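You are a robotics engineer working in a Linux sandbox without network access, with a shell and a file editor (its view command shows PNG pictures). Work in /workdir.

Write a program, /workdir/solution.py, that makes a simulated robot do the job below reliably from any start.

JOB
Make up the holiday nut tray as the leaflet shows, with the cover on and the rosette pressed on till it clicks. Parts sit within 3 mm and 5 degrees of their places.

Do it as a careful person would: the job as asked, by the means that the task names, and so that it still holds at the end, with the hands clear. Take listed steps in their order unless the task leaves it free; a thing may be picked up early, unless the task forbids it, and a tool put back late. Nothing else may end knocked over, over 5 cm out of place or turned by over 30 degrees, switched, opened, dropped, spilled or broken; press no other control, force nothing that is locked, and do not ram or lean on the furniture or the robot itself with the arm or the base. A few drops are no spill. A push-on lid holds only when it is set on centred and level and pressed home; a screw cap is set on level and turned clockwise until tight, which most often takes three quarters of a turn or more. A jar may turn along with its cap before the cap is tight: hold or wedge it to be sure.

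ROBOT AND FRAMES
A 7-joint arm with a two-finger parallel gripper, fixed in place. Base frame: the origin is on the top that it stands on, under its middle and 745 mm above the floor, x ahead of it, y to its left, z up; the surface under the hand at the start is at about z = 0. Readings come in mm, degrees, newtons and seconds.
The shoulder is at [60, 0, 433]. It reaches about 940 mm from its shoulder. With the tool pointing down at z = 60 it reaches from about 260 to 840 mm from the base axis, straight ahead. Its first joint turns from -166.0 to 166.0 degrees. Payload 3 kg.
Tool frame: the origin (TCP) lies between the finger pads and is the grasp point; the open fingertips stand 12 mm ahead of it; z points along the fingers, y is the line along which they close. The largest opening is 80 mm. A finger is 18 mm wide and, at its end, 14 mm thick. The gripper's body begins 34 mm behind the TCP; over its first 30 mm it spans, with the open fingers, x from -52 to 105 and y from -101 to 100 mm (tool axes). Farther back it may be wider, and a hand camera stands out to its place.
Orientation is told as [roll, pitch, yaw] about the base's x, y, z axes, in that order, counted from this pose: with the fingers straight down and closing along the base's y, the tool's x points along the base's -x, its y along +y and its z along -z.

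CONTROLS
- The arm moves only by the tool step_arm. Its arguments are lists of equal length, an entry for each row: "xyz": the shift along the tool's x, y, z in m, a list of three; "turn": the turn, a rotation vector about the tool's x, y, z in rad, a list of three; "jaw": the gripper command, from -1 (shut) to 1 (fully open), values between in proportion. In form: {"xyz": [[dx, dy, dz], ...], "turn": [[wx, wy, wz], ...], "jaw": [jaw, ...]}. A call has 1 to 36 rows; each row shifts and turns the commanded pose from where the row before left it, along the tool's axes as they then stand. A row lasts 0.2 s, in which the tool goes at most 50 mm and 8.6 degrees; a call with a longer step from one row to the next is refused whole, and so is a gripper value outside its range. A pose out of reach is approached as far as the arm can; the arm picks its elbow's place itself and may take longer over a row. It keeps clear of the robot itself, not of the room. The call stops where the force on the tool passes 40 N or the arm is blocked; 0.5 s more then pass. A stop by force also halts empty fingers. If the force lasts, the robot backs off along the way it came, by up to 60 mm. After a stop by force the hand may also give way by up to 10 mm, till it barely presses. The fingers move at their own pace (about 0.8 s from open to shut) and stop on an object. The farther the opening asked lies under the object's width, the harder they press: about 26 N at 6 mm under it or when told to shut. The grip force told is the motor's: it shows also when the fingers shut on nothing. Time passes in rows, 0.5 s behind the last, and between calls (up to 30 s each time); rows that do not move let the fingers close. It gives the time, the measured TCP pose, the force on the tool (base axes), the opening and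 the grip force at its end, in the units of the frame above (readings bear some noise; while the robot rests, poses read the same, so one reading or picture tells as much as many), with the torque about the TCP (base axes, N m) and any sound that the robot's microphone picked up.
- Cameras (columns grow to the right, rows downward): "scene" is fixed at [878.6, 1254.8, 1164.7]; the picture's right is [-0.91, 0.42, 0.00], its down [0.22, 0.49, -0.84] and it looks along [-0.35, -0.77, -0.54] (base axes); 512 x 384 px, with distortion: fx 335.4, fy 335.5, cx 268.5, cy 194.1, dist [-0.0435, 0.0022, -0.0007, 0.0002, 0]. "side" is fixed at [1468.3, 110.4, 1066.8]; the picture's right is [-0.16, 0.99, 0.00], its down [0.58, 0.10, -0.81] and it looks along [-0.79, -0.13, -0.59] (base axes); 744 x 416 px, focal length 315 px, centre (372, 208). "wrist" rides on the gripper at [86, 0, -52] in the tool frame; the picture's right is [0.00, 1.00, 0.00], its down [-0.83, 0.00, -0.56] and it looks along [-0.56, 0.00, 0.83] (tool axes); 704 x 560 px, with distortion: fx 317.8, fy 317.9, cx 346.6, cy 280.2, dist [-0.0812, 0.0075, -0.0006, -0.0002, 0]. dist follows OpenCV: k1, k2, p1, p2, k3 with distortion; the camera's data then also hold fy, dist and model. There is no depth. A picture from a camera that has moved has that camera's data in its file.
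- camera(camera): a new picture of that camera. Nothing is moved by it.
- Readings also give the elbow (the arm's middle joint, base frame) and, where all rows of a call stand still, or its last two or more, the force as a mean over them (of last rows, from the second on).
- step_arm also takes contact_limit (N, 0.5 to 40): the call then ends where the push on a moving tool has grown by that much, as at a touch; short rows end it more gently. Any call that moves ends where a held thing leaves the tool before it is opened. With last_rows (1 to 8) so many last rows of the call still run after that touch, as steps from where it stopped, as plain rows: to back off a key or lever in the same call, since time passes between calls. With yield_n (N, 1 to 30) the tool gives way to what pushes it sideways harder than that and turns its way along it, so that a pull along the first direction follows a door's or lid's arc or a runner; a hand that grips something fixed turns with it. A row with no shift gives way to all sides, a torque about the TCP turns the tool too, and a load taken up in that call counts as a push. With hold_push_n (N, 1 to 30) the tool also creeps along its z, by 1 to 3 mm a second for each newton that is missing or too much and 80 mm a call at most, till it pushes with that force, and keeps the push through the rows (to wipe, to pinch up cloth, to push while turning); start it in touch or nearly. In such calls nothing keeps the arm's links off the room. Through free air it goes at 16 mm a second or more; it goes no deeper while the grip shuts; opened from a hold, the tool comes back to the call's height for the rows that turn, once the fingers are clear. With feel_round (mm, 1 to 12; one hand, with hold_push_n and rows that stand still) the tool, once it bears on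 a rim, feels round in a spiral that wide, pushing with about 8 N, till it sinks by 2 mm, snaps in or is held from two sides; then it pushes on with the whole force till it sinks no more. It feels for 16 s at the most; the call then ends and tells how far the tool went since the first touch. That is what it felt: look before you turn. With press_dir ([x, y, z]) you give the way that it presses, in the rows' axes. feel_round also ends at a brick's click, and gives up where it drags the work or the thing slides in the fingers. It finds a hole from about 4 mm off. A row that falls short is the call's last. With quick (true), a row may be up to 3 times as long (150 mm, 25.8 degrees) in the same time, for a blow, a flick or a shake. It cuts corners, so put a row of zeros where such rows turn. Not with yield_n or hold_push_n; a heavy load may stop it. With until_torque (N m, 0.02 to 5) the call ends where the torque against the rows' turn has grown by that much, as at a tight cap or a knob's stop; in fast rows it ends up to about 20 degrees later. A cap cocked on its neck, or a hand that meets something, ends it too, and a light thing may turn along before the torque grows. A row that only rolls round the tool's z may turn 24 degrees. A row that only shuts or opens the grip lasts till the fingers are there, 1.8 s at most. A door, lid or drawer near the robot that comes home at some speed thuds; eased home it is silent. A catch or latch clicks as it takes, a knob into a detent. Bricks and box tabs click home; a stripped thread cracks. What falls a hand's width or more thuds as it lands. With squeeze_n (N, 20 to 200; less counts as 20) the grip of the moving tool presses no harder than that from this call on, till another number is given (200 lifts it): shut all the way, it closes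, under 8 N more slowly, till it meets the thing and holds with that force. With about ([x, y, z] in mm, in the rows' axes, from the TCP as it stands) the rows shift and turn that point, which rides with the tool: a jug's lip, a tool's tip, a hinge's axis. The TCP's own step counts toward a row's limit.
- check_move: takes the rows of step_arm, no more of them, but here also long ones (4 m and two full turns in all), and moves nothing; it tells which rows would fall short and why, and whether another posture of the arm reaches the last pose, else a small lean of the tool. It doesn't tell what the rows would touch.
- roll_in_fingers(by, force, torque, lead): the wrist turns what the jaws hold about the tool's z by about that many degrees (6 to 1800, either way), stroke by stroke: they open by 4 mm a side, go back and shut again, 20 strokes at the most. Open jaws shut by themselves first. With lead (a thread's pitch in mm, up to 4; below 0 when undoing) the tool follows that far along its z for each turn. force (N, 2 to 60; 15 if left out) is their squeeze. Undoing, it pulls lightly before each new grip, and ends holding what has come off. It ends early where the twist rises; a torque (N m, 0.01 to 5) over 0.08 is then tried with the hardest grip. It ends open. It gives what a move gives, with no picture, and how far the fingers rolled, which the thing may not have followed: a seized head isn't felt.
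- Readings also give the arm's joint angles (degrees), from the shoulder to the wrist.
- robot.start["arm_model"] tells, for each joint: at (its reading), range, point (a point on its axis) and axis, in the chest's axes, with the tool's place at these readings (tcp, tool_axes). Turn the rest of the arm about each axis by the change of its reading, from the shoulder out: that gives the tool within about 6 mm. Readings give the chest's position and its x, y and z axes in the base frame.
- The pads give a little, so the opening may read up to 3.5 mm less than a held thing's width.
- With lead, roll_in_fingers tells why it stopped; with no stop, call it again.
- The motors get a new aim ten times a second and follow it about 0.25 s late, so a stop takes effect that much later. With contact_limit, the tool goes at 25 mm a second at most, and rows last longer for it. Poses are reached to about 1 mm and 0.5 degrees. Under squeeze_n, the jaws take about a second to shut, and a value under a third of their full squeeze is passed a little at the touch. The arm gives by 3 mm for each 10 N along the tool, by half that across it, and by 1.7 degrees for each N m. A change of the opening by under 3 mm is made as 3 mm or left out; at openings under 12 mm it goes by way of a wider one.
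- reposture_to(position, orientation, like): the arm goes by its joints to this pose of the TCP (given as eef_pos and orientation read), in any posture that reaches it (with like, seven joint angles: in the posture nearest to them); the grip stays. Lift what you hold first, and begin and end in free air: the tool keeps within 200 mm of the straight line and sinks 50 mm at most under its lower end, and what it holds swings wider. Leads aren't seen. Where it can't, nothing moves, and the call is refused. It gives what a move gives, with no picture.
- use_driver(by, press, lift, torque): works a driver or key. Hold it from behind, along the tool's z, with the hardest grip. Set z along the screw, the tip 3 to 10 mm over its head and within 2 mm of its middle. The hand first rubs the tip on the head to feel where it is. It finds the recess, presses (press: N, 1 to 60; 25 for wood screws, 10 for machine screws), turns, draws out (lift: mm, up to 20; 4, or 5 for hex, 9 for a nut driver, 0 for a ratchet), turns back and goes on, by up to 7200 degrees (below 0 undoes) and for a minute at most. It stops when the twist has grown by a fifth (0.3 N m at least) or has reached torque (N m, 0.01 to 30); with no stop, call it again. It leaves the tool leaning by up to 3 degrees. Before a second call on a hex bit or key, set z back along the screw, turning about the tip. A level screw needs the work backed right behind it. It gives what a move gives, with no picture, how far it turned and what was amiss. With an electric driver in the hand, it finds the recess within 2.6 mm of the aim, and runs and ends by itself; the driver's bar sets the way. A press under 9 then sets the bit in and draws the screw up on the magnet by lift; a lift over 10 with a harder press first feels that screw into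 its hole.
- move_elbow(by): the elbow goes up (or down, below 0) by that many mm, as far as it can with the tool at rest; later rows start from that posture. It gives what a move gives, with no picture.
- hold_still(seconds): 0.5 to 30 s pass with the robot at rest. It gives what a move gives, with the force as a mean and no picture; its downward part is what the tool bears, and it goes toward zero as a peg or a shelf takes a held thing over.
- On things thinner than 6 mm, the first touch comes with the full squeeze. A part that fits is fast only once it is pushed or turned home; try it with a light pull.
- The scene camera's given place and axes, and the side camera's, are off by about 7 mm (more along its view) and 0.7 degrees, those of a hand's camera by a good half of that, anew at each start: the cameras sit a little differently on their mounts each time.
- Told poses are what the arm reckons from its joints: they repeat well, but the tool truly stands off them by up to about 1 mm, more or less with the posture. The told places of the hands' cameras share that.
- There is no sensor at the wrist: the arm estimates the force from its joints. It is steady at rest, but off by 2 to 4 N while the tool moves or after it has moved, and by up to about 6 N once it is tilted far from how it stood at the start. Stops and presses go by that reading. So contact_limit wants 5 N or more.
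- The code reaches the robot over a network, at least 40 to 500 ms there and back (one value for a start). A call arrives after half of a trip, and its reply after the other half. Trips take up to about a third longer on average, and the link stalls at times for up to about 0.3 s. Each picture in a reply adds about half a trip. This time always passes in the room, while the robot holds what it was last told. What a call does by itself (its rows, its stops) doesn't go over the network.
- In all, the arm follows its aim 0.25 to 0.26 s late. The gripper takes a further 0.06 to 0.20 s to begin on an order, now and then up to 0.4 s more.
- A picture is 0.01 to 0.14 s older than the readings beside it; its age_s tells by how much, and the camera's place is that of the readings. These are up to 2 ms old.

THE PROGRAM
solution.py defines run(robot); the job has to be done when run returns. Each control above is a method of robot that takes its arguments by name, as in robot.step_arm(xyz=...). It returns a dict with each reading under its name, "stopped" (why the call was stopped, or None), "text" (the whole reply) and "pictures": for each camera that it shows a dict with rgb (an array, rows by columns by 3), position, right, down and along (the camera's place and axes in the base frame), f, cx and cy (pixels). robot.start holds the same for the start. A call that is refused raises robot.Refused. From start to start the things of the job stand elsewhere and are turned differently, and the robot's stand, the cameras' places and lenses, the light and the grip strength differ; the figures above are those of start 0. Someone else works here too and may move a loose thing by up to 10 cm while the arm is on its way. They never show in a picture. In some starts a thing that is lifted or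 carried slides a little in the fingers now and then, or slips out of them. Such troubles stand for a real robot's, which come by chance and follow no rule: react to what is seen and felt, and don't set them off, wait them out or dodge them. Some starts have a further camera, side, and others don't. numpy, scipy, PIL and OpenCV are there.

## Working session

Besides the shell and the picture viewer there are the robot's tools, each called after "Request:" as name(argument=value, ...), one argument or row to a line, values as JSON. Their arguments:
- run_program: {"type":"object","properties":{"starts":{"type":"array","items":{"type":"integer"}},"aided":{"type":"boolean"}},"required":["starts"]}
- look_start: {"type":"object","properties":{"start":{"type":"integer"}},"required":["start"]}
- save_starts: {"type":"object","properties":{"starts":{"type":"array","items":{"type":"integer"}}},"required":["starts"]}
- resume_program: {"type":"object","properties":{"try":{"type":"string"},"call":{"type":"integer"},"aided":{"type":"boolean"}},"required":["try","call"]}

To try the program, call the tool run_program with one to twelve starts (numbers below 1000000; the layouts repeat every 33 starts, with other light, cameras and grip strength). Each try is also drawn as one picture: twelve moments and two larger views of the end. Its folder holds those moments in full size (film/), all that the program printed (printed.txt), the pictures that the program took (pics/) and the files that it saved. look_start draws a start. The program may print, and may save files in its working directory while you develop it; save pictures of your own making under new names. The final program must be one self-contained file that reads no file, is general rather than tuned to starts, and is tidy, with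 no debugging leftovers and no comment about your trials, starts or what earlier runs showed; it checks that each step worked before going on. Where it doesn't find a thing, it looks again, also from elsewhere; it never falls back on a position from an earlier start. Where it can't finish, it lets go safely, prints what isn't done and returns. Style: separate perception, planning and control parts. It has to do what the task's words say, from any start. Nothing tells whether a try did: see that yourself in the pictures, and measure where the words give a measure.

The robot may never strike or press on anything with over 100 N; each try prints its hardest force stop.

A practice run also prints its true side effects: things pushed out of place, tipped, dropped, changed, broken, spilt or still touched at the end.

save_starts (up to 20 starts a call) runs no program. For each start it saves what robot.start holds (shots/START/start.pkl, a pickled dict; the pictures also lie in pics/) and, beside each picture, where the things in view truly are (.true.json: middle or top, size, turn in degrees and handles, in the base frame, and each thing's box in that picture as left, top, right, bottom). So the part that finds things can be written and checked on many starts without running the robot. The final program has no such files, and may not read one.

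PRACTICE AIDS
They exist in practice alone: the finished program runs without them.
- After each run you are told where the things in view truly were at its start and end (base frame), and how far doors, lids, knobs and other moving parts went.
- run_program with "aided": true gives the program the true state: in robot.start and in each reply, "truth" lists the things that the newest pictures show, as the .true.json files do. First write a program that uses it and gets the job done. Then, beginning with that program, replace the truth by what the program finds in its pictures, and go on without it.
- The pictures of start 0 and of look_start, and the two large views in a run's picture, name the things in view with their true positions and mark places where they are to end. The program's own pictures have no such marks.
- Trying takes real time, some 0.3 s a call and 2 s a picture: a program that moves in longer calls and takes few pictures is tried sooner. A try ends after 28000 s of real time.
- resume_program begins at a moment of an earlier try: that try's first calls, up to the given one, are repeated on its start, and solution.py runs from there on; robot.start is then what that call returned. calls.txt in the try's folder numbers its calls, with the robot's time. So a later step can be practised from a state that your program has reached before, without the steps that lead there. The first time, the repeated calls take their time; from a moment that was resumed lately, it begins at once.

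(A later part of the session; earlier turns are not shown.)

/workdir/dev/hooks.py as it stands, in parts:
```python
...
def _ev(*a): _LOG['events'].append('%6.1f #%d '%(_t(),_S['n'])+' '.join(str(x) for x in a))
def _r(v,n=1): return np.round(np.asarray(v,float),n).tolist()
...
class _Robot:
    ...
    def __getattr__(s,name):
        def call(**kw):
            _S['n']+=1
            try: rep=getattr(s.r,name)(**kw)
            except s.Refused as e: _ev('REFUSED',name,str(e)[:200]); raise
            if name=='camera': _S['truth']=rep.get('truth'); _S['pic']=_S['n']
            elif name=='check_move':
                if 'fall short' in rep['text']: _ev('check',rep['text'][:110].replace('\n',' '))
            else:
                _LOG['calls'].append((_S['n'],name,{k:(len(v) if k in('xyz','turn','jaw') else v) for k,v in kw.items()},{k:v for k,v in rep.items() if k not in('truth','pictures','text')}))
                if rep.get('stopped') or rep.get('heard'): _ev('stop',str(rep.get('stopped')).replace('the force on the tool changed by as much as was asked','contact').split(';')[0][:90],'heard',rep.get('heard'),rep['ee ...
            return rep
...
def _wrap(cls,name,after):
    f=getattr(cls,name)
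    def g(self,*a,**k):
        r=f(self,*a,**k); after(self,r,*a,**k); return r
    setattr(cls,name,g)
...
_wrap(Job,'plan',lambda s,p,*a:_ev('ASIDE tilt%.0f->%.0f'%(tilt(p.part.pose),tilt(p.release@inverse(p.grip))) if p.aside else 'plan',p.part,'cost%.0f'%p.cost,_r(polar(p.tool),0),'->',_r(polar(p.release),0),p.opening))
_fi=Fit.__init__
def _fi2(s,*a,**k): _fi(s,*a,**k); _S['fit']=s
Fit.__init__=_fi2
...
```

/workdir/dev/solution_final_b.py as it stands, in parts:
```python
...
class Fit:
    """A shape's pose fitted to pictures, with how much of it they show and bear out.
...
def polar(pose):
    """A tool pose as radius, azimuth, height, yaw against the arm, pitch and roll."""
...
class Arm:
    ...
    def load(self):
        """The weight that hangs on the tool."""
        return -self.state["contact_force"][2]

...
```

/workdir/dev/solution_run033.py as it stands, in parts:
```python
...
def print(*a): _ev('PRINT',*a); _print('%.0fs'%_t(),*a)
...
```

Request:
run_program(
  starts=[203,206,210,215,224,230],
)

```text
start 203: the program ran to its end; ended at 974 s after 458 calls; force stops 0; side effects: none; picture: runs/041_start203/film.png
truly, at the start (base frame, mm): marble tray middle [488.0, 23.0, 18.0], turned 45.0 degrees; long divider middle [605.0, 159.0, 19.0], turned -45.0 degrees; short divider middle [381.0, -115.0, 19.0], turned -45.0 degrees; long divider middle [578.0, 132.0, 19.0], turned -45.0 degrees; short divider middle [354.0, -142.0, 19.0], turned -45.0 degrees; hazelnut cup middle [673.0, 316.0, 27.0], turned 16.0 degrees; chickpea cup middle [708.0, 381.0, 27.0], turned -135.0 degrees; pistachio cup middle [715.0, 148.0, 27.0], turned -135.0 degrees; raisin cup middle [502.0, 268.0, 24.0], turned 152.0 degrees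; turkish delight cup middle [828.0, 261.0, 27.0], turned -135.0 degrees; raisin cup middle [771.0, 205.0, 27.0], turned -135.0 degrees; pistachio cup middle [778.0, 332.0, 27.0], turned -118.0 degrees; chickpea cup middle [655.0, 208.0, 27.0], turned -135.0 degrees; hazelnut cup middle [487.0, 419.0, 19.0], turned -128.0 degrees; tray cover middle [223.0, -223.0, 42.0], turned -135.0 degrees; rosette middle [259.0, -24.0, 19.0], turned -60.0 degrees
truly, at the end (base frame, mm): marble tray middle [488.0, 23.0, 18.0], turned 45.0 degrees; long divider middle [509.0, 2.0, 25.0], turned 45.0 degrees; short divider middle [466.0, 0.0, 25.0], turned -45.0 degrees; long divider middle [468.0, 43.0, 25.0], turned -135.0 degrees; short divider middle [511.0, 46.0, 25.0], turned -45.0 degrees; hazelnut cup middle [575.0, 27.0, 33.0], turned -10.0 degrees; chickpea cup middle [447.0, 63.0, 33.0], turned -150.0 degrees; pistachio cup middle [482.0, -63.0, 33.0], turned -160.0 degrees; raisin cup middle [533.0, 69.0, 33.0], turned 75.0 degrees; turkish delight cup middle [488.0, 22.0, 33.0], turned 140.0 degrees; raisin cup middle [442.0, -23.0, 33.0], turned -150.0 degrees; pistachio cup middle [494.0, 108.0, 33.0], turned -134.0 degrees; chickpea cup middle [529.0, -17.0, 33.0], turned -160.0 degrees; hazelnut cup middle [404.0, 18.0, 33.0], turned -157.0 degrees; tray cover middle [488.0, 24.0, 48.0], turned -135.0 degrees; rosette middle [488.0, 24.0, 85.0], turned -45.0 degrees
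Setback: the white cup slipped out of the fingers.
The tray is made up.

start 206: the program ran to its end; ended at 721 s after 397 calls; force stops 0; side effects: none; picture: runs/041_start206/film.png
truly, at the start (base frame, mm): marble tray middle [464.0, 46.0, 18.0], turned -48.0 degrees; long divider middle [605.0, 159.0, 19.0], turned -45.0 degrees; short divider middle [381.0, -115.0, 19.0], turned -45.0 degrees; long divider middle [578.0, 132.0, 19.0], turned -45.0 degrees; short divider middle [354.0, -142.0, 19.0], turned -45.0 degrees; hazelnut cup middle [706.0, 284.0, 27.0], turned -115.0 degrees; chickpea cup middle [591.0, 470.0, 19.0], turned 50.0 degrees; pistachio cup middle [734.0, 119.0, 27.0], turned 7.0 degrees; raisin cup middle [610.0, 271.0, 27.0], turned 75.0 degrees; turkish delight cup middle [857.0, 259.0, 27.0], turned -40.0 degrees; raisin cup middle [826.0, 173.0, 24.0], turned 54.0 degrees; pistachio cup middle [798.0, 332.0, 27.0], turned -44.0 degrees; chickpea cup middle [659.0, 190.0, 27.0], turned 35.0 degrees; hazelnut cup middle [511.0, 388.0, 19.0], turned 108.0 degrees; tray cover middle [223.0, -223.0, 42.0], turned -135.0 degrees; rosette middle [255.0, -6.0, 19.0], turned 169.0 degrees
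truly, at the end (base frame, mm): marble tray middle [464.0, 46.0, 18.0], turned -48.0 degrees; long divider middle [486.0, 65.0, 25.0], turned -48.0 degrees; short divider middle [486.0, 22.0, 25.0], turned -138.0 degrees; long divider middle [443.0, 27.0, 25.0], turned -48.0 degrees; short divider middle [443.0, 70.0, 25.0], turned 42.0 degrees; hazelnut cup middle [463.0, 132.0, 33.0], turned -123.0 degrees; chickpea cup middle [422.0, 9.0, 33.0], turned 12.0 degrees; pistachio cup middle [551.0, 36.0, 33.0], turned 0.0 degrees; raisin cup middle [421.0, 92.0, 33.0], turned 67.0 degrees; turkish delight cup middle [464.0, 47.0, 33.0], turned -138.0 degrees; raisin cup middle [508.0, -2.0, 33.0], turned -23.0 degrees; pistachio cup middle [379.0, 56.0, 33.0], turned -2.0 degrees; chickpea cup middle [505.0, 84.0, 33.0], turned 27.0 degrees; hazelnut cup middle [465.0, -39.0, 33.0], turned 70.0 degrees; tray cover middle [465.0, 47.0, 48.0], turned -48.0 degrees; rosette middle [465.0, 47.0, 85.0], turned -178.0 degrees
The tray is made up.

start 210: the program ran to its end; ended at 752 s after 410 calls; force stops 0; side effects: none; picture: runs/041_start210/film.png
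truly, at the start (base frame, mm): marble tray middle [481.0, 24.0, 18.0], turned -135.0 degrees; long divider middle [605.0, 159.0, 19.0], turned -45.0 degrees; short divider middle [381.0, -115.0, 19.0], turned -45.0 degrees; long divider middle [578.0, 132.0, 19.0], turned -45.0 degrees; short divider middle [354.0, -142.0, 19.0], turned -45.0 degrees; hazelnut cup middle [813.0, 265.0, 27.0], turned -98.0 degrees; chickpea cup middle [667.0, 340.0, 27.0], turned -149.0 degrees; pistachio cup middle [753.0, 137.0, 27.0], turned -131.0 degrees; raisin cup middle [564.0, 301.0, 27.0], turned 150.0 degrees; turkish delight cup middle [732.0, 387.0, 27.0], turned -164.0 degrees; raisin cup middle [771.0, 205.0, 27.0], turned -135.0 degrees; pistachio cup middle [768.0, 321.0, 27.0], turned -135.0 degrees; chickpea cup middle [617.0, 250.0, 27.0], turned -111.0 degrees; hazelnut cup middle [564.0, 455.0, 19.0], turned 12.0 degrees; tray cover middle [223.0, -223.0, 42.0], turned -135.0 degrees; rosette middle [268.0, -29.0, 19.0], turned -135.0 degrees
truly, at the end (base frame, mm): marble tray middle [481.0, 24.0, 18.0], turned -135.0 degrees; long divider middle [502.0, 4.0, 25.0], turned 46.0 degrees; short divider middle [458.0, 0.0, 25.0], turned -44.0 degrees; long divider middle [460.0, 44.0, 25.0], turned -134.0 degrees; short divider middle [503.0, 47.0, 25.0], turned -44.0 degrees; hazelnut cup middle [395.0, 19.0, 33.0], turned -23.0 degrees; chickpea cup middle [523.0, -15.0, 33.0], turned 177.0 degrees; pistachio cup middle [476.0, -62.0, 33.0], turned -156.0 degrees; raisin cup middle [526.0, 71.0, 33.0], turned 155.0 degrees; turkish delight cup middle [482.0, 24.0, 33.0], turned 141.0 degrees; raisin cup middle [437.0, -22.0, 33.0], turned -160.0 degrees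; pistachio cup middle [485.0, 109.0, 33.0], turned -140.0 degrees; chickpea cup middle [441.0, 65.0, 33.0], turned -125.0 degrees; hazelnut cup middle [567.0, 30.0, 33.0], turned -31.0 degrees; tray cover middle [481.0, 24.0, 48.0], turned -134.0 degrees; rosette middle [481.0, 24.0, 85.0], turned -118.0 degrees
Setback: the fingers did not close on the red cup.
Setback: the cover is stuck to something.
The tray is made up.

start 215: the program ran to its end; ended at 897 s after 595 calls; force stops 1, the hardest at 40 N; side effects: none; picture: runs/041_start215/film.png
truly, at the start (base frame, mm): marble tray middle [438.0, 51.0, 18.0], turned -56.0 degrees; long divider middle [605.0, 159.0, 19.0], turned -45.0 degrees; short divider middle [381.0, -115.0, 19.0], turned -45.0 degrees; long divider middle [578.0, 132.0, 19.0], turned -45.0 degrees; short divider middle [354.0, -142.0, 19.0], turned -45.0 degrees; hazelnut cup middle [711.0, 265.0, 27.0], turned -135.0 degrees; chickpea cup middle [684.0, 359.0, 27.0], turned 56.0 degrees; pistachio cup middle [690.0, 139.0, 27.0], turned 50.0 degrees; raisin cup middle [544.0, 300.0, 25.0], turned 89.0 degrees; turkish delight cup middle [846.0, 289.0, 27.0], turned -75.0 degrees; raisin cup middle [746.0, 189.0, 27.0], turned 30.0 degrees; pistachio cup middle [779.0, 338.0, 27.0], turned -109.0 degrees; chickpea cup middle [614.0, 229.0, 27.0], turned 112.0 degrees; hazelnut cup middle [475.0, 467.0, 19.0], turned 76.0 degrees; tray cover middle [223.0, -223.0, 42.0], turned -135.0 degrees; rosette middle [246.0, 8.0, 14.0], turned -14.0 degrees
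truly, at the end (base frame, mm): marble tray middle [438.0, 51.0, 18.0], turned -56.0 degrees; long divider middle [462.0, 67.0, 25.0], turned -56.0 degrees; short divider middle [457.0, 24.0, 25.0], turned -145.0 degrees; long divider middle [415.0, 35.0, 25.0], turned -56.0 degrees; short divider middle [421.0, 77.0, 25.0], turned 34.0 degrees; hazelnut cup middle [449.0, 136.0, 33.0], turned -137.0 degrees; chickpea cup middle [485.0, 84.0, 33.0], turned 40.0 degrees; pistachio cup middle [521.0, 30.0, 33.0], turned 52.0 degrees; raisin cup middle [402.0, 102.0, 33.0], turned 116.0 degrees; turkish delight cup middle [439.0, 51.0, 33.0], turned 179.0 degrees; raisin cup middle [475.0, -1.0, 33.0], turned 5.0 degrees; pistachio cup middle [355.0, 74.0, 33.0], turned -86.0 degrees; chickpea cup middle [393.0, 18.0, 33.0], turned 90.0 degrees; hazelnut cup middle [428.0, -33.0, 33.0], turned 20.0 degrees; tray cover middle [438.0, 51.0, 48.0], turned -56.0 degrees; rosette middle [246.0, 8.0, 14.0], turned -14.0 degrees
Setback: no way was found to take the rosette.
Setback: no way was found to take the rosette.
Setback: no way was found to take the rosette.
Setback: no way was found to take the rosette.
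Setback: no way was found to take the rosette.
Setback: no way was found to take the rosette.
Setback: no way was found to take the rosette.
Setback: no way was found to take the rosette.
Setback: no way was found to take the rosette.
Setback: no way was found to take the rosette.
Setback: no way was found to take the rosette.
Setback: no way was found to take the rosette.
Setback: no way was found to take the rosette.
Setback: no way was found to take the rosette.
Stopping: the rosette could not be put in its place.
Not done: rosette.

start 224: the program ran to its end; ended at 675 s after 401 calls; force stops 0; side effects: none; picture: runs/041_start224/film.png
truly, at the start (base frame, mm): marble tray middle [474.0, 15.0, 18.0], turned -137.0 degrees; long divider middle [605.0, 159.0, 19.0], turned -45.0 degrees; short divider middle [381.0, -115.0, 19.0], turned -45.0 degrees; long divider middle [578.0, 132.0, 19.0], turned -45.0 degrees; short divider middle [354.0, -142.0, 19.0], turned -45.0 degrees; hazelnut cup middle [719.0, 240.0, 27.0], turned 68.0 degrees; chickpea cup middle [561.0, 391.0, 19.0], turned -123.0 degrees; pistachio cup middle [716.0, 127.0, 27.0], turned -47.0 degrees; raisin cup middle [611.0, 265.0, 27.0], turned -162.0 degrees; turkish delight cup middle [858.0, 233.0, 27.0], turned 102.0 degrees; raisin cup middle [816.0, 157.0, 24.0], turned 6.0 degrees; pistachio cup middle [768.0, 321.0, 27.0], turned -135.0 degrees; chickpea cup middle [655.0, 208.0, 27.0], turned -135.0 degrees; hazelnut cup middle [690.0, 396.0, 27.0], turned -97.0 degrees; tray cover middle [223.0, -223.0, 42.0], turned -135.0 degrees; rosette middle [257.0, -42.0, 19.0], turned 50.0 degrees
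truly, at the end (base frame, mm): marble tray middle [474.0, 15.0, 18.0], turned -137.0 degrees; long divider middle [493.0, -6.0, 25.0], turned 43.0 degrees; short divider middle [450.0, -7.0, 25.0], turned -47.0 degrees; long divider middle [454.0, 36.0, 25.0], turned -137.0 degrees; short divider middle [497.0, 37.0, 25.0], turned -47.0 degrees; hazelnut cup middle [560.0, 17.0, 33.0], turned 51.0 degrees; chickpea cup middle [512.0, -27.0, 33.0], turned 141.0 degrees; pistachio cup middle [466.0, -70.0, 33.0], turned -64.0 degrees; raisin cup middle [521.0, 58.0, 33.0], turned -179.0 degrees; turkish delight cup middle [473.0, 16.0, 33.0], turned 9.0 degrees; raisin cup middle [426.0, -27.0, 33.0], turned -32.0 degrees; pistachio cup middle [482.0, 101.0, 33.0], turned -142.0 degrees; chickpea cup middle [434.0, 57.0, 33.0], turned -138.0 degrees; hazelnut cup middle [388.0, 15.0, 33.0], turned -134.0 degrees; tray cover middle [474.0, 16.0, 48.0], turned -137.0 degrees; rosette middle [474.0, 16.0, 85.0], turned 63.0 degrees
Setback: the blue cup could not be brought over its place.
Setback: the blue cup could not be brought over its place.
The tray is made up.

start 230: the program ran to its end; ended at 785 s after 456 calls; force stops 1, the hardest at 40 N; side effects: none; picture: runs/041_start230/film.png
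truly, at the start (base frame, mm): marble tray middle [387.0, -290.0, 18.0], turned -180.0 degrees; long divider middle [590.0, -266.0, 19.0], turned -90.0 degrees; short divider middle [238.0, -301.0, 19.0], turned -90.0 degrees; long divider middle [552.0, -266.0, 19.0], turned -90.0 degrees; short divider middle [200.0, -301.0, 19.0], turned -90.0 degrees; hazelnut cup middle [740.0, -266.0, 27.0], turned 180.0 degrees; chickpea cup middle [739.0, 15.0, 19.0], turned 156.0 degrees; pistachio cup middle [635.0, -358.0, 27.0], turned -174.0 degrees; raisin cup middle [698.0, -201.0, 27.0], turned 91.0 degrees; turkish delight cup middle [820.0, -351.0, 27.0], turned 180.0 degrees; raisin cup middle [740.0, -378.0, 27.0], turned -52.0 degrees; pistachio cup middle [820.0, -266.0, 27.0], turned 180.0 degrees; chickpea cup middle [660.0, -266.0, 27.0], turned 180.0 degrees; hazelnut cup middle [721.0, -83.0, 19.0], turned -56.0 degrees; tray cover middle [50.0, -266.0, 42.0], turned 180.0 degrees; rosette middle [212.0, -144.0, 19.0], turned 164.0 degrees
truly, at the end (base frame, mm): marble tray middle [387.0, -290.0, 18.0], turned -180.0 degrees; long divider middle [387.0, -319.0, 25.0], turned 0.0 degrees; short divider middle [355.0, -290.0, 25.0], turned -90.0 degrees; long divider middle [387.0, -261.0, 25.0], turned -180.0 degrees; short divider middle [419.0, -290.0, 25.0], turned -90.0 degrees; hazelnut cup middle [323.0, -232.0, 33.0], turned 160.0 degrees; chickpea cup middle [387.0, -347.0, 33.0], turned 95.0 degrees; pistachio cup middle [323.0, -348.0, 33.0], turned 156.0 degrees; raisin cup middle [451.0, -290.0, 33.0], turned -19.0 degrees; turkish delight cup middle [387.0, -291.0, 33.0], turned 80.0 degrees; raisin cup middle [323.0, -291.0, 33.0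], turned -61.0 degrees; pistachio cup middle [451.0, -233.0, 33.0], turned 160.0 degrees; chickpea cup middle [386.0, -233.0, 33.0], turned 173.0 degrees; hazelnut cup middle [452.0, -347.0, 33.0], turned -85.0 degrees; tray cover middle [388.0, -289.0, 48.0], turned -180.0 degrees; rosette middle [388.0, -289.0, 85.0], turned 164.0 degrees
Setback: the fingers met something on the way to the blue cup.
Setback: the blue cup could not be brought over its place.
Setback: the blue cup could not be brought over its place.
Setback: the white cup could not be brought over its place.
Setback: the white cup could not be brought over its place.
Setback: the cover slipped out of the fingers.
The tray is made up.
```

```bash
cd /workdir; ./judge <<'E'
203 488 23 45 | 509 2 25 45 466 0 25 -45 468 43 25 -135 511 46 25 -45 | 575 27 33 447 63 33 482 -63 33 533 69 33 488 22 33 442 -23 33 494 108 33 529 -17 33 404 18 33 | 488 24 48 -135 | 488 24 85
206 464 46 -48 | 486 65 25 -48 486 22 25 -138 443 27 25 -48 443 70 25 42 | 463 132 33 422 9 33 551 36 33 421 92 33 464 47 33 508 -2 33 379 56 33 505 84 33 465 -39 33 | 465 47 48 -48 | 465 47 85
210 481 24 -135 | 502 4 25 46 458 0 25 -44 460 44 25 -134 503 47 25 -44 | 395 19 33 523 -15 33 476 -62 33 526 71 33 482 24 33 437 -22 33 485 109 33 441 65 33 567 30 33 | 481 24 48 -134 | 481 24 85
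224 474 15 -137 | 493 -6 25 43 450 -7 25 -47 454 36 25 -137 497 37 25 -47 | 560 17 33 512 -27 33 466 -70 33 521 58 33 473 16 33 426 -27 33 482 101 33 434 57 33 388 15 33 | 474 16 48 -137 | 474 16 85
230 387 -290 -180 | 387 -319 25 0 355 -290 25 -90 387 -261 25 -180 419 -290 25 -90 | 323 -232 33 387 -347 33 323 -348 33 451 -290 33 387 -291 33 323 -291 33 451 -233 33 386 -233 33 452 -347 33 | 388 -289 48 -180 | 388 -289 85
E
ls runs/041_start215/pics | grep wrist.png | tail -50 | tr '\n' ' '
```

```text
203 OK worst 1.7 mm (R), 0 deg
206 OK worst 1.9 mm (G), 0 deg
210 OK worst 2.1 mm (B), 1 deg
224 OK worst 2.0 mm (W), 0 deg
230 OK worst 1.4 mm (C), 0 deg
289_wrist.png 299_wrist.png 307_wrist.png 311_wrist.png 321_wrist.png 329_wrist.png 342_wrist.png 346_wrist.png 356_wrist.png 364_wrist.png 368_wrist.png 378_wrist.png 386_wrist.png 399_wrist.png 403_wrist.png 412_wrist.png 422_wrist.png 425_wrist.png 428_wrist.png 432_wrist.png 442_wrist.png 451_wrist.png 459_wrist.png 463_wrist.png 466_wrist.png 471_wrist.png 486_wrist.png 489_wrist.png 493_wrist.png 498_wrist.png 513_wrist.png 516_wrist.png 519_wrist.png 525_wrist.png 540_wrist.png 543_wrist.png 546_wrist.png 551_wrist.png 567_wrist.png 570_wrist.png 573_wrist.png 578_wrist.png 598_wrist.png 601_wrist.png 604_wrist.png 609_wrist.png 624_wrist.png 627_wrist.png 630_wrist.png 636_wrist.png 
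```

View /workdir/runs/041_start215/film.png

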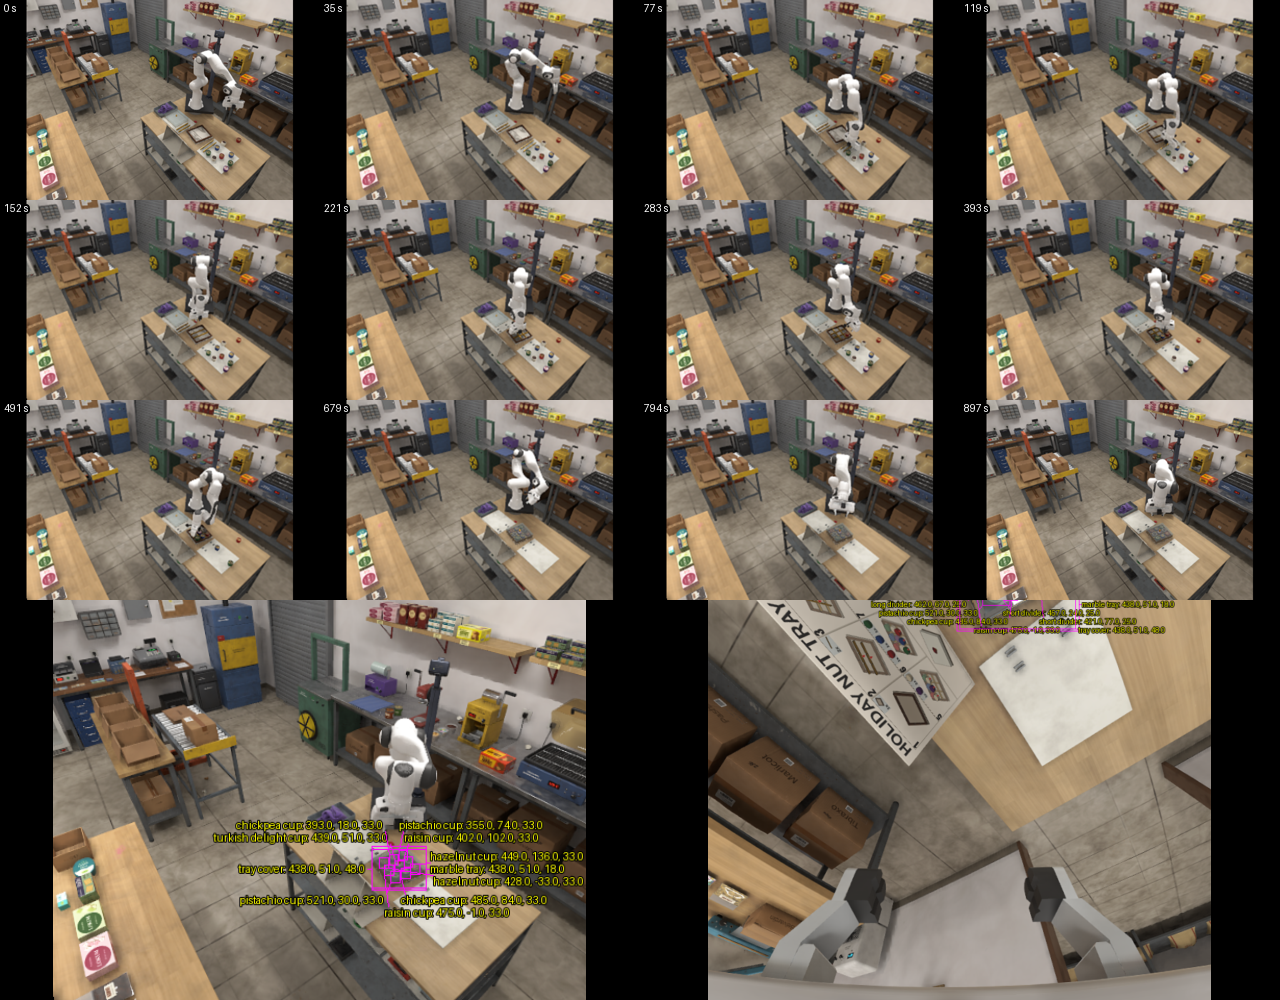

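```bash
cd /workdir; sed -n 395,470p runs/041_start215/calls.txt | awk '{printf "%s:%s:%s ", $1,$2,substr($4,1,4)}'; echo; grep -E "ASIDE|plan rosette|rosette" runs/019_start50/events.txt | sed 's/, /,/g; s/\.0\([],]\)/\1/g; s/  */ /g' | cut -c1-160 | head -14; python3 - <<'E'
import cv2,numpy as np,json
ims=[]
for n in (432,442,451,459,463,466):
    im=cv2.imread(f'/workdir/runs/041_start215/pics/{n}_wrist.png'); j=json.load(open(f'/workdir/runs/041_start215/pics/{n}_wrist.json'))
    print(n,np.round(j['position']),np.round(j['along'],2))
    ims.append(cv2.resize(im,(440,350)))
cv2.imwrite('/tmp/m.png',np.vstack([np.hstack(ims[:3]),np.hstack(ims[3:])]))
E
```

```text
395:643.6:chec 396:647.4:step 397:647.5:came 398:649.3:step 399:650.0:step 400:652.4:step 401:654.3:step 402:655.5:step 403:657.3:step 404:657.4:chec 405:658.8:step 406:658.8:came 407:659.8:step 408:662.3:repo 409:665.1:repo 410:667.6:chec 411:667.7:chec 412:668.2:chec 413:674.3:step 414:674.4:came 415:674.6:chec 416:678.8:step 417:678.9:came 418:679.0:chec 419:682.6:step 420:682.7:came 421:683.6:step 422:686.8:chec 423:686.9:chec 424:688.6:step 425:688.7:came 426:691.4:chec 427:691.5:chec 428:691.6:chec 429:691.6:chec 430:693.0:step 431:695.1:repo 432:697.8:repo 433:698.6:step 434:701.2:chec 435:701.3:chec 436:701.4:chec 437:701.5:chec 438:701.9:chec 439:707.7:step 440:707.8:came 441:708.0:chec 442:712.2:step 443:712.3:came 444:712.4:chec 445:716.3:step 446:716.4:came 447:717.3:step 448:720.1:chec 449:720.2:chec 450:722.0:step 451:722.0:came 452:724.2:chec 453:724.2:chec 454:724.3:chec 455:724.4:chec 456:725.8:step 457:728.0:repo 458:730.7:repo 459:731.5:step 460:734.0:chec 461:734.1:chec 462:734.1:chec 463:734.2:chec 464:734.7:chec 465:740.7:step 466:740.8:came 467:741.0:chec 468:745.2:step 469:745.3:came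 470:745.4:chec 
 593.4 #359 ASIDE tilt28->15 rosette cost141 [187,3,21,165,0,0] -> [568,16,27,134,-16,0] 66
 601.8 #362 fit rosette q0.97 [0.97] shown1.00 moved [0.5,-1,0.8,1.3,0.7,0] err[0.8,-0.5,0.7] tilt 26.7/29
 601.8 #363 ASIDE tilt27->14 rosette cost126 [187,2,22,166,0,0] -> [568,16,26,134,-16,0] 66
 635.1 #376 plan rosette cost5 [567,16,24,148,0,0] -> [382,8,87,47,-0,0] 66
 638.6 #379 fit rosette q0.94 [0.94] shown1.00 moved [0.8,-2.6,-1.8,-0,0,0] err[0,-0.4,0] tilt 0.0/0
 638.6 #380 plan rosette cost5 [566,16,22,159,-0,-0] -> [382,8,87,47,-0,0] 66
 654.6 #387 hand rosette q0.96 [0.96] slid [-0.1,0.4,1.3,0.2,-0,0] doubt [0.7,0.5,0.4,1.4,0.2,0] err[-0.3,-0.2,0.5] tilt 0.3/1 gap 40.0
 666.3 #395 SITS rosette True q0.90 [0.9] shown1.00 [-0,0.1,0,0,0,0] err[-0.1,-1,0.2] tilt 0.1/0
432 [ 182. -181.  222.] [ 0.29 -0.29 -0.91]
442 [376.   8. 188.] [ 0.34  0.23 -0.91]
451 [371.   7. 262.] [ 0.38  0.23 -0.9 ]
459 [457.  17. 294.] [-0.67 -0.03 -0.74]
463 [248.  61. 429.] [ 0.   -0.03 -1.  ]
466 [225.   4. 302.] [ 0.18  0.01 -0.98]
```

View /tmp/m.png

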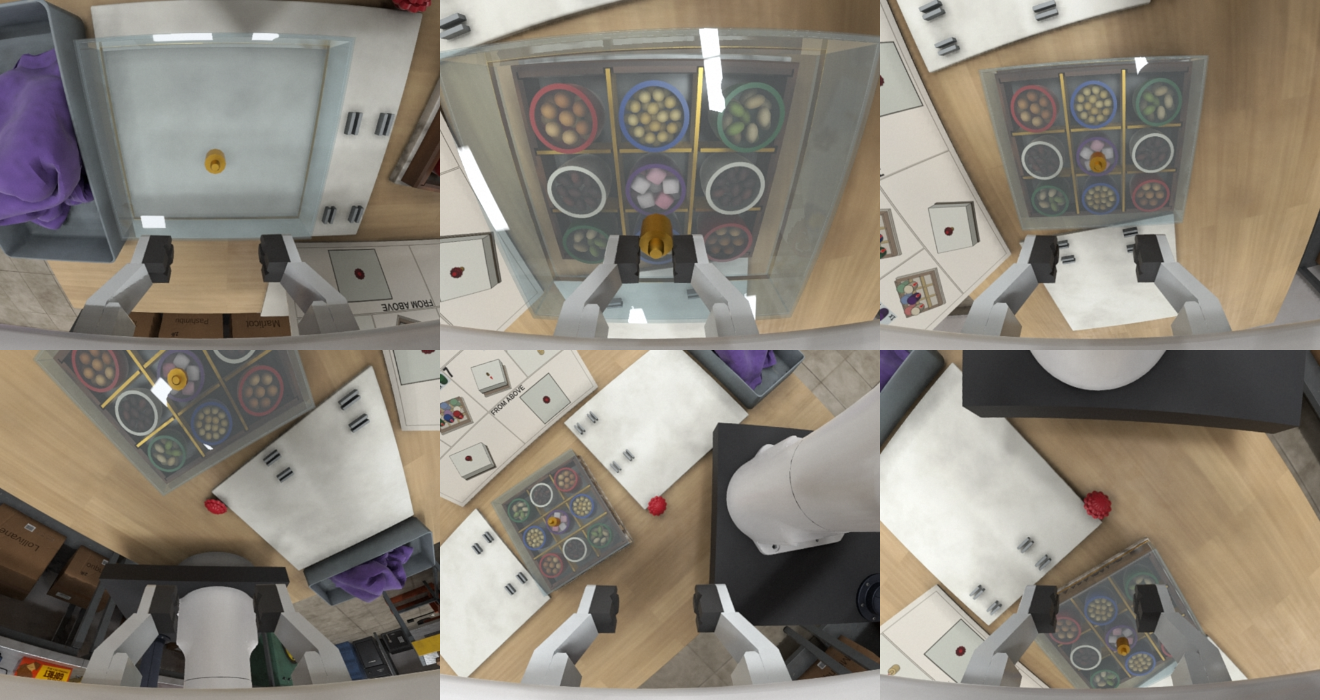

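```bash
cd /workdir; sed -i "s/_ev('check',rep\['text'\]\[:110\]/_ev('check',len(kw['xyz']),rep['text'][:230]/" dev/hooks.py; cat >> dev/hooks_extra.tmp <<'E'
E
rm dev/hooks_extra.tmp; python3 - <<'E'
s=open('/workdir/dev/hooks.py').read()
s=s.replace("_fi=Fit.__init__\n","_wrap(Job,'travel',lambda s,r,g:None if r else _ev('NOWAY',_r(polar(s.arm.aim),0),'->',_r(polar(g),0),_r(s.arm.posture,0)))\n_fi=Fit.__init__\n")
open('/workdir/dev/hooks.py','w').write(s)
E
./mk
```

```text
2549 lines
```

Request:
run_program(
  starts=[215,224,230,210],
  aided=true,
)

```text
start 215: the program ran to its end; ended at 1151 s after 623 calls; force stops 0; side effects: none; picture: runs/042_start215/film.png
truly, at the start (base frame, mm): marble tray middle [438.0, 51.0, 18.0], turned -56.0 degrees; long divider middle [605.0, 159.0, 19.0], turned -45.0 degrees; short divider middle [381.0, -115.0, 19.0], turned -45.0 degrees; long divider middle [578.0, 132.0, 19.0], turned -45.0 degrees; short divider middle [354.0, -142.0, 19.0], turned -45.0 degrees; hazelnut cup middle [711.0, 265.0, 27.0], turned -135.0 degrees; chickpea cup middle [684.0, 359.0, 27.0], turned 56.0 degrees; pistachio cup middle [690.0, 139.0, 27.0], turned 50.0 degrees; raisin cup middle [544.0, 300.0, 25.0], turned 89.0 degrees; turkish delight cup middle [846.0, 289.0, 27.0], turned -75.0 degrees; raisin cup middle [746.0, 189.0, 27.0], turned 30.0 degrees; pistachio cup middle [779.0, 338.0, 27.0], turned -109.0 degrees; chickpea cup middle [614.0, 229.0, 27.0], turned 112.0 degrees; hazelnut cup middle [475.0, 467.0, 19.0], turned 76.0 degrees; tray cover middle [223.0, -223.0, 42.0], turned -135.0 degrees; rosette middle [246.0, 8.0, 14.0], turned -14.0 degrees
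truly, at the end (base frame, mm): marble tray middle [439.0, 51.0, 18.0], turned -56.0 degrees; long divider middle [462.0, 67.0, 25.0], turned -56.0 degrees; short divider middle [457.0, 25.0, 25.0], turned -146.0 degrees; long divider middle [415.0, 35.0, 25.0], turned -56.0 degrees; short divider middle [421.0, 78.0, 25.0], turned 34.0 degrees; hazelnut cup middle [449.0, 136.0, 33.0], turned -135.0 degrees; chickpea cup middle [486.0, 83.0, 33.0], turned 35.0 degrees; pistachio cup middle [522.0, 30.0, 33.0], turned 50.0 degrees; raisin cup middle [403.0, 104.0, 33.0], turned 78.0 degrees; turkish delight cup middle [439.0, 53.0, 33.0], turned 180.0 degrees; raisin cup middle [475.0, -1.0, 33.0], turned 16.0 degrees; pistachio cup middle [355.0, 71.0, 33.0], turned -85.0 degrees; chickpea cup middle [392.0, 20.0, 33.0], turned 94.0 degrees; hazelnut cup middle [429.0, -30.0, 33.0], turned -73.0 degrees; tray cover middle [438.0, 50.0, 48.0], turned -56.0 degrees; rosette middle [471.0, 467.0, 11.0], turned -56.0 degrees
575s Setback: the red cup could not be brought over its place.
576s Setback: the red cup could not be brought over its place.
655s Setback: the cover slipped out of the fingers.
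728s Setback: the rosette slipped out of the fingers.
785s Setback: the rosette caught on the way into its place.
809s Setback: the rosette caught on the way into its place.
880s Setback: the rosette caught on the way into its place.
905s Setback: the rosette caught on the way into its place.
963s Setback: the rosette caught on the way into its place.
989s Setback: the rosette caught on the way into its place.
1049s Setback: the rosette caught on the way into its place.
1074s Setback: the rosette caught on the way into its place.
1134s Setback: the rosette caught on the way into its place.
1135s Stopping: the rosette could not be put in its place.
1151s Not done: rosette.
JUDGE BAD worst 423.7 red cup 4.2, rosette 423.7
calls 622 pics 84 cpu 139

start 224: the program ran to its end; ended at 747 s after 452 calls; force stops 0; side effects: none; picture: runs/042_start224/film.png
truly, at the start (base frame, mm): marble tray middle [474.0, 15.0, 18.0], turned -137.0 degrees; long divider middle [605.0, 159.0, 19.0], turned -45.0 degrees; short divider middle [381.0, -115.0, 19.0], turned -45.0 degrees; long divider middle [578.0, 132.0, 19.0], turned -45.0 degrees; short divider middle [354.0, -142.0, 19.0], turned -45.0 degrees; hazelnut cup middle [719.0, 240.0, 27.0], turned 68.0 degrees; chickpea cup middle [561.0, 391.0, 19.0], turned -123.0 degrees; pistachio cup middle [716.0, 127.0, 27.0], turned -47.0 degrees; raisin cup middle [611.0, 265.0, 27.0], turned -162.0 degrees; turkish delight cup middle [858.0, 233.0, 27.0], turned 102.0 degrees; raisin cup middle [816.0, 157.0, 24.0], turned 6.0 degrees; pistachio cup middle [768.0, 321.0, 27.0], turned -135.0 degrees; chickpea cup middle [655.0, 208.0, 27.0], turned -135.0 degrees; hazelnut cup middle [690.0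, 396.0, 27.0], turned -97.0 degrees; tray cover middle [223.0, -223.0, 42.0], turned -135.0 degrees; rosette middle [257.0, -42.0, 19.0], turned 50.0 degrees
truly, at the end (base frame, mm): marble tray middle [474.0, 15.0, 18.0], turned -137.0 degrees; long divider middle [493.0, -6.0, 25.0], turned 43.0 degrees; short divider middle [450.0, -7.0, 25.0], turned -47.0 degrees; long divider middle [454.0, 36.0, 25.0], turned -137.0 degrees; short divider middle [497.0, 37.0, 25.0], turned -47.0 degrees; hazelnut cup middle [388.0, 13.0, 33.0], turned 52.0 degrees; chickpea cup middle [513.0, -27.0, 33.0], turned -165.0 degrees; pistachio cup middle [466.0, -69.0, 33.0], turned -65.0 degrees; raisin cup middle [521.0, 58.0, 33.0], turned 171.0 degrees; turkish delight cup middle [474.0, 15.0, 33.0], turned 7.0 degrees; raisin cup middle [426.0, -28.0, 33.0], turned -32.0 degrees; pistachio cup middle [482.0, 101.0, 33.0], turned -142.0 degrees; chickpea cup middle [434.0, 57.0, 33.0], turned -142.0 degrees; hazelnut cup middle [559.0, 16.0, 33.0], turned -124.0 degrees; tray cover middle [474.0, 16.0, 48.0], turned -137.0 degrees; rosette middle [474.0, 16.0, 85.0], turned 63.0 degrees
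217s Setback: the short divider slipped out of the fingers.
353s Setback: the blue cup slipped out of the fingers.
747s The tray is made up.
JUDGE OK worst 1.4 
calls 451 pics 71 cpu 109

start 230: the program ran to its end; ended at 694 s after 415 calls; force stops 0; side effects: none; picture: runs/042_start230/film.png
truly, at the start (base frame, mm): marble tray middle [387.0, -290.0, 18.0], turned -180.0 degrees; long divider middle [590.0, -266.0, 19.0], turned -90.0 degrees; short divider middle [238.0, -301.0, 19.0], turned -90.0 degrees; long divider middle [552.0, -266.0, 19.0], turned -90.0 degrees; short divider middle [200.0, -301.0, 19.0], turned -90.0 degrees; hazelnut cup middle [740.0, -266.0, 27.0], turned 180.0 degrees; chickpea cup middle [739.0, 15.0, 19.0], turned 156.0 degrees; pistachio cup middle [635.0, -358.0, 27.0], turned -174.0 degrees; raisin cup middle [698.0, -201.0, 27.0], turned 91.0 degrees; turkish delight cup middle [820.0, -351.0, 27.0], turned 180.0 degrees; raisin cup middle [740.0, -378.0, 27.0], turned -52.0 degrees; pistachio cup middle [820.0, -266.0, 27.0], turned 180.0 degrees; chickpea cup middle [660.0, -266.0, 27.0], turned 180.0 degrees; hazelnut cup middle [721.0, -83.0, 19.0], turned -56.0 degrees; tray cover middle [50.0, -266.0, 42.0], turned 180.0 degrees; rosette middle [212.0, -144.0, 19.0], turned 164.0 degrees
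truly, at the end (base frame, mm): marble tray middle [387.0, -290.0, 18.0], turned -180.0 degrees; long divider middle [387.0, -319.0, 25.0], turned 0.0 degrees; short divider middle [355.0, -290.0, 25.0], turned -90.0 degrees; long divider middle [387.0, -261.0, 25.0], turned -180.0 degrees; short divider middle [419.0, -290.0, 25.0], turned -90.0 degrees; hazelnut cup middle [322.0, -232.0, 33.0], turned 150.0 degrees; chickpea cup middle [385.0, -233.0, 33.0], turned 126.0 degrees; pistachio cup middle [323.0, -347.0, 33.0], turned 156.0 degrees; raisin cup middle [451.0, -289.0, 33.0], turned 71.0 degrees; turkish delight cup middle [388.0, -290.0, 33.0], turned 80.0 degrees; raisin cup middle [323.0, -290.0, 33.0], turned -62.0 degrees; pistachio cup middle [451.0, -233.0, 33.0], turned 148.0 degrees; chickpea cup middle [388.0, -347.0, 33.0], turned 160.0 degrees; hazelnut cup middle [452.0, -347.0, 33.0], turned -85.0 degrees; tray cover middle [388.0, -291.0, 48.0], turned -180.0 degrees; rosette middle [388.0, -291.0, 85.0], turned 164.0 degrees
637s Setback: the rosette slipped out of the fingers.
694s The tray is made up.
JUDGE OK worst 2.0 
calls 414 pics 66 cpu 100

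start 210: the program ran to its end; ended at 716 s after 398 calls; force stops 0; side effects: none; picture: runs/042_start210/film.png
truly, at the start (base frame, mm): marble tray middle [481.0, 24.0, 18.0], turned -135.0 degrees; long divider middle [605.0, 159.0, 19.0], turned -45.0 degrees; short divider middle [381.0, -115.0, 19.0], turned -45.0 degrees; long divider middle [578.0, 132.0, 19.0], turned -45.0 degrees; short divider middle [354.0, -142.0, 19.0], turned -45.0 degrees; hazelnut cup middle [813.0, 265.0, 27.0], turned -98.0 degrees; chickpea cup middle [667.0, 340.0, 27.0], turned -149.0 degrees; pistachio cup middle [753.0, 137.0, 27.0], turned -131.0 degrees; raisin cup middle [564.0, 301.0, 27.0], turned 150.0 degrees; turkish delight cup middle [732.0, 387.0, 27.0], turned -164.0 degrees; raisin cup middle [771.0, 205.0, 27.0], turned -135.0 degrees; pistachio cup middle [768.0, 321.0, 27.0], turned -135.0 degrees; chickpea cup middle [617.0, 250.0, 27.0], turned -111.0 degrees; hazelnut cup middle [564.0, 455.0, 19.0], turned 12.0 degrees; tray cover middle [223.0, -223.0, 42.0], turned -135.0 degrees; rosette middle [268.0, -29.0, 19.0], turned -135.0 degrees
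truly, at the end (base frame, mm): marble tray middle [481.0, 24.0, 18.0], turned -135.0 degrees; long divider middle [502.0, 4.0, 25.0], turned 45.0 degrees; short divider middle [459.0, 1.0, 25.0], turned -45.0 degrees; long divider middle [461.0, 44.0, 25.0], turned -135.0 degrees; short divider middle [504.0, 47.0, 25.0], turned -45.0 degrees; hazelnut cup middle [395.0, 19.0, 33.0], turned -22.0 degrees; chickpea cup middle [440.0, 64.0, 33.0], turned -174.0 degrees; pistachio cup middle [476.0, -62.0, 33.0], turned -155.0 degrees; raisin cup middle [526.0, 69.0, 33.0], turned 125.0 degrees; turkish delight cup middle [481.0, 25.0, 33.0], turned -158.0 degrees; raisin cup middle [437.0, -22.0, 33.0], turned -160.0 degrees; pistachio cup middle [485.0, 110.0, 33.0], turned -129.0 degrees; chickpea cup middle [523.0, -16.0, 33.0], turned -136.0 degrees; hazelnut cup middle [567.0, 29.0, 33.0], turned -33.0 degrees; tray cover middle [482.0, 24.0, 48.0], turned -135.0 degrees; rosette middle [482.0, 24.0, 85.0], turned -120.0 degrees
527s The tray is not where it was; looking for it.
716s The tray is made up.
JUDGE OK worst 1.7 
calls 397 pics 65 cpu 98
```

```bash
cd /workdir; W=230 ./ev 042_start215 555 600; echo ...; W=200 ./ev 042_start215 640 860 "PRINT|fit tray"
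```

```text
 561.5 #345 fit red cup q0.92 [0.89,0.95] shown1.00 moved [-0.7,0.5,1.2,0.3,0,0] err[0.6,0.3,0] tilt 0.0/0
 561.5 #346 plan red cup cost22 [625,48,37,72,0,0] -> [369,-5,51,70,0,0] 72
 574.8 #351 PRINT Setback: the red cup could not be brought over its place.
 576.4 #352 PRINT Setback: the red cup could not be brought over its place.
 593.9 #362 plan red cup cost23 [627,48,37,-38,0,0] -> [369,-5,51,-10,0,0] 72
 598.1 #365 fit red cup q0.95 [0.95,0.95] shown1.00 moved [1.2,-0.1,-0.1,0,0,0] err[1.3,-0.2,0.1] tilt 0.0/0
 598.1 #366 plan red cup cost23 [628,48,37,-38,0,0] -> [369,-5,51,-10,0,0] 72
...
 643.4 #392 fit cover q0.77 [0.97,0.52,0.81] shown0.96 moved [-0.2,0.3,1.1,0,-0.2,-0.1] err[1.4,-1.1,0] tilt 0.1/0 dyaw -0.0
 643.4 #393 plan cover cost11 [278,-54,69,9,10,0] -> [383,8,74,27,10,0] 46
 652.9 #400 stop row 8: the held thing left the tool [337.2,-101.9,121.1] F [-1.8,-2.1,-0.2] gap 0.0
 669.5 #410 recognise cover True 3 [313.6,-139.9,56.5] err[0.6,0.1,-0.5] tilt 6.0/6 dyaw -0.0
 669.5 #411 plan cover cost11 [289,-29,83,15,7,5] -> [383,8,74,27,10,0] 46
 677.0 #414 fit cover q0.85 [0.97,0.83,0.75] shown0.96 moved [-0.2,0.5,0.5,0,0.1,-0.1] err[1,0,0] tilt 6.1/6 dyaw -0.1
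 677.0 #415 plan cover cost11 [289,-29,84,15,7,5] -> [383,8,74,27,10,0] 46
 690.0 #423 hand cover q0.70 [0.77,0.88,0.45] slid [0.1,-0.3,0.2,-0.1,0,-0.2] doubt [0.2,0.1,0.1,0.1,0.1,0] err[1.3,0,0.3] tilt 0.1/0 dyaw -0.3 gap 17.5
 694.5 #426 stop row 7: contact [440,51.9,74.2] F [-1,-0.6,0.2] gap 17.5
 701.3 #431 SITS cover 0.7 q0.94 [0.95,0.94] shown0.95 [0.1,-0.1,-1.3,0.2,-0.2,0] err[1.3,0,-2.2] tilt 0.3/0 dyaw 0.3
 701.3 #432 ASIDE tilt28->16 rosette cost174 [187,2,21,174,8,0] -> [625,48,21,-48,-16,0] 66
 711.3 #435 fit rosette q0.93 [0.93] shown1.00 moved [-1.3,-0.1,0.2,-0.9,0.9,0] err[0.2,0,-2] tilt 28.4/29
 711.3 #436 ASIDE tilt28->17 rosette cost177 [186,2,21,174,8,0] -> [625,48,21,-48,-16,0] 66
 725.2 #443 stop row 5: the held thing left the tool heard thud [313.5,44.8,113.9] F [-0.7,-1.2,0.6] gap 0.0
 741.8 #453 recognise rosette True 3 [277.7,35.3,12.2] err[1.7,-0.7,1.2] tilt 4.4/180
 741.8 #454 plan rosette cost46 [220,9,15,21,-4,-1] -> [383,8,88,17,0,0] 66
 747.0 #457 fit rosette q0.91 [0.91] shown1.00 moved [-2.5,0,-1.1,-1.2,4.2,0] err[0.1,-0.4,0] tilt 0.0/180
 747.0 #458 plan rosette cost53 [219,9,15,31,-10,0] -> [383,8,89,27,-10,0] 66
 762.7 #466 hand rosette q0.63 [0.63] slid [-0.1,-0.1,0.4,-0.4,0,0] doubt [0.7,0.7,0.4,1.6,0.2,0] err[0.1,-0.9,-0.1] tilt 0.7/179 gap 40.3
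 762.7 #466 fit cover q0.83 [0.89,0.77] shown0.77 moved [0.1,0.1,0.7,-0.2,0.2,0.1] err[1.6,0,-0.2] tilt 0.1/0 dyaw 0.4
 764.3 #468 stop row 6: contact [438.8,51.3,96.4] F [0.5,-0.5,0.2] gap 40.3
 784.8 #470 PRESS finger_force: 23.6 joint angles: [-100.3,-47.2,126.4,147.9,107.4,37.5,-101.8] elbow: [173.1,249,612] joints allow a turn about the tool's z of: [230,-120] chest position: [-0.1,0.1,4
 786.9 #474 hand rosette q0.67 [0.67] slid [0.2,-0.5,-0.3,0,0,0] doubt [0.8,0.7,0.5,1.8,0.2,0] err[1.2,-0.7,-1.6] tilt 0.1/172 gap 39.9
 786.9 #474 fit cover q0.83 [0.87,0.78] shown0.77 moved [-0.4,0.4,-0.1,0,0,0] err[1.6,0.6,-0.3] tilt 0.0/0 dyaw 0.4
 788.5 #476 stop row 7: contact [438.8,51.3,95.2] F [-0.2,-0.8,1.1] gap 39.9
 809.4 #478 PRESS finger_force: 23.3 joint angles: [-99.3,-49.3,124.5,148.3,107.6,40,-100.9] elbow: [170.8,255.1,604.1] joints allow a turn about the tool's z of: [230,-120] chest position: [-0.1,0.1,
 830.5 #489 POSTURE True [-76,0,124,125,67,0,13] [-71,0,118,125,68,0,12]
 834.6 #490 POSTURE True [48,20,0,75,0,85,80] [47,20,2,75,0,85,80]
 834.6 #491 plan rosette cost1 [624,48,15,-78,0,0] -> [383,8,88,-63,0,0] 66
 838.8 #494 fit rosette q0.94 [0.94] shown1.00 moved [-1.5,-1.5,-1,0,0,0] err[0.6,-0.1,0] tilt 0.0/180
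 838.8 #495 plan rosette cost1 [622,48,14,-78,0,0] -> [383,8,88,-63,0,0] 66
 856.6 #503 hand rosette q0.93 [0.93] slid [0.3,0.2,0.8,0,-1.2,0] doubt [0.8,0.6,0.6,1.4,1.7,0] err[0.1,-0.8,0.7] tilt 1.5/179 gap 40.3
 856.6 #503 fit cover q0.86 [0.87,0.85] shown0.78 moved [1.7,-1.5,0.1,0,0,-0.2] err[1.4,-0.7,-0.2] tilt 0.0/0 dyaw 0.2
 859.9 #507 stop row 5: contact [439.4,50.1,95.6] F [-0.5,0.1,0.2] gap 40.3
```

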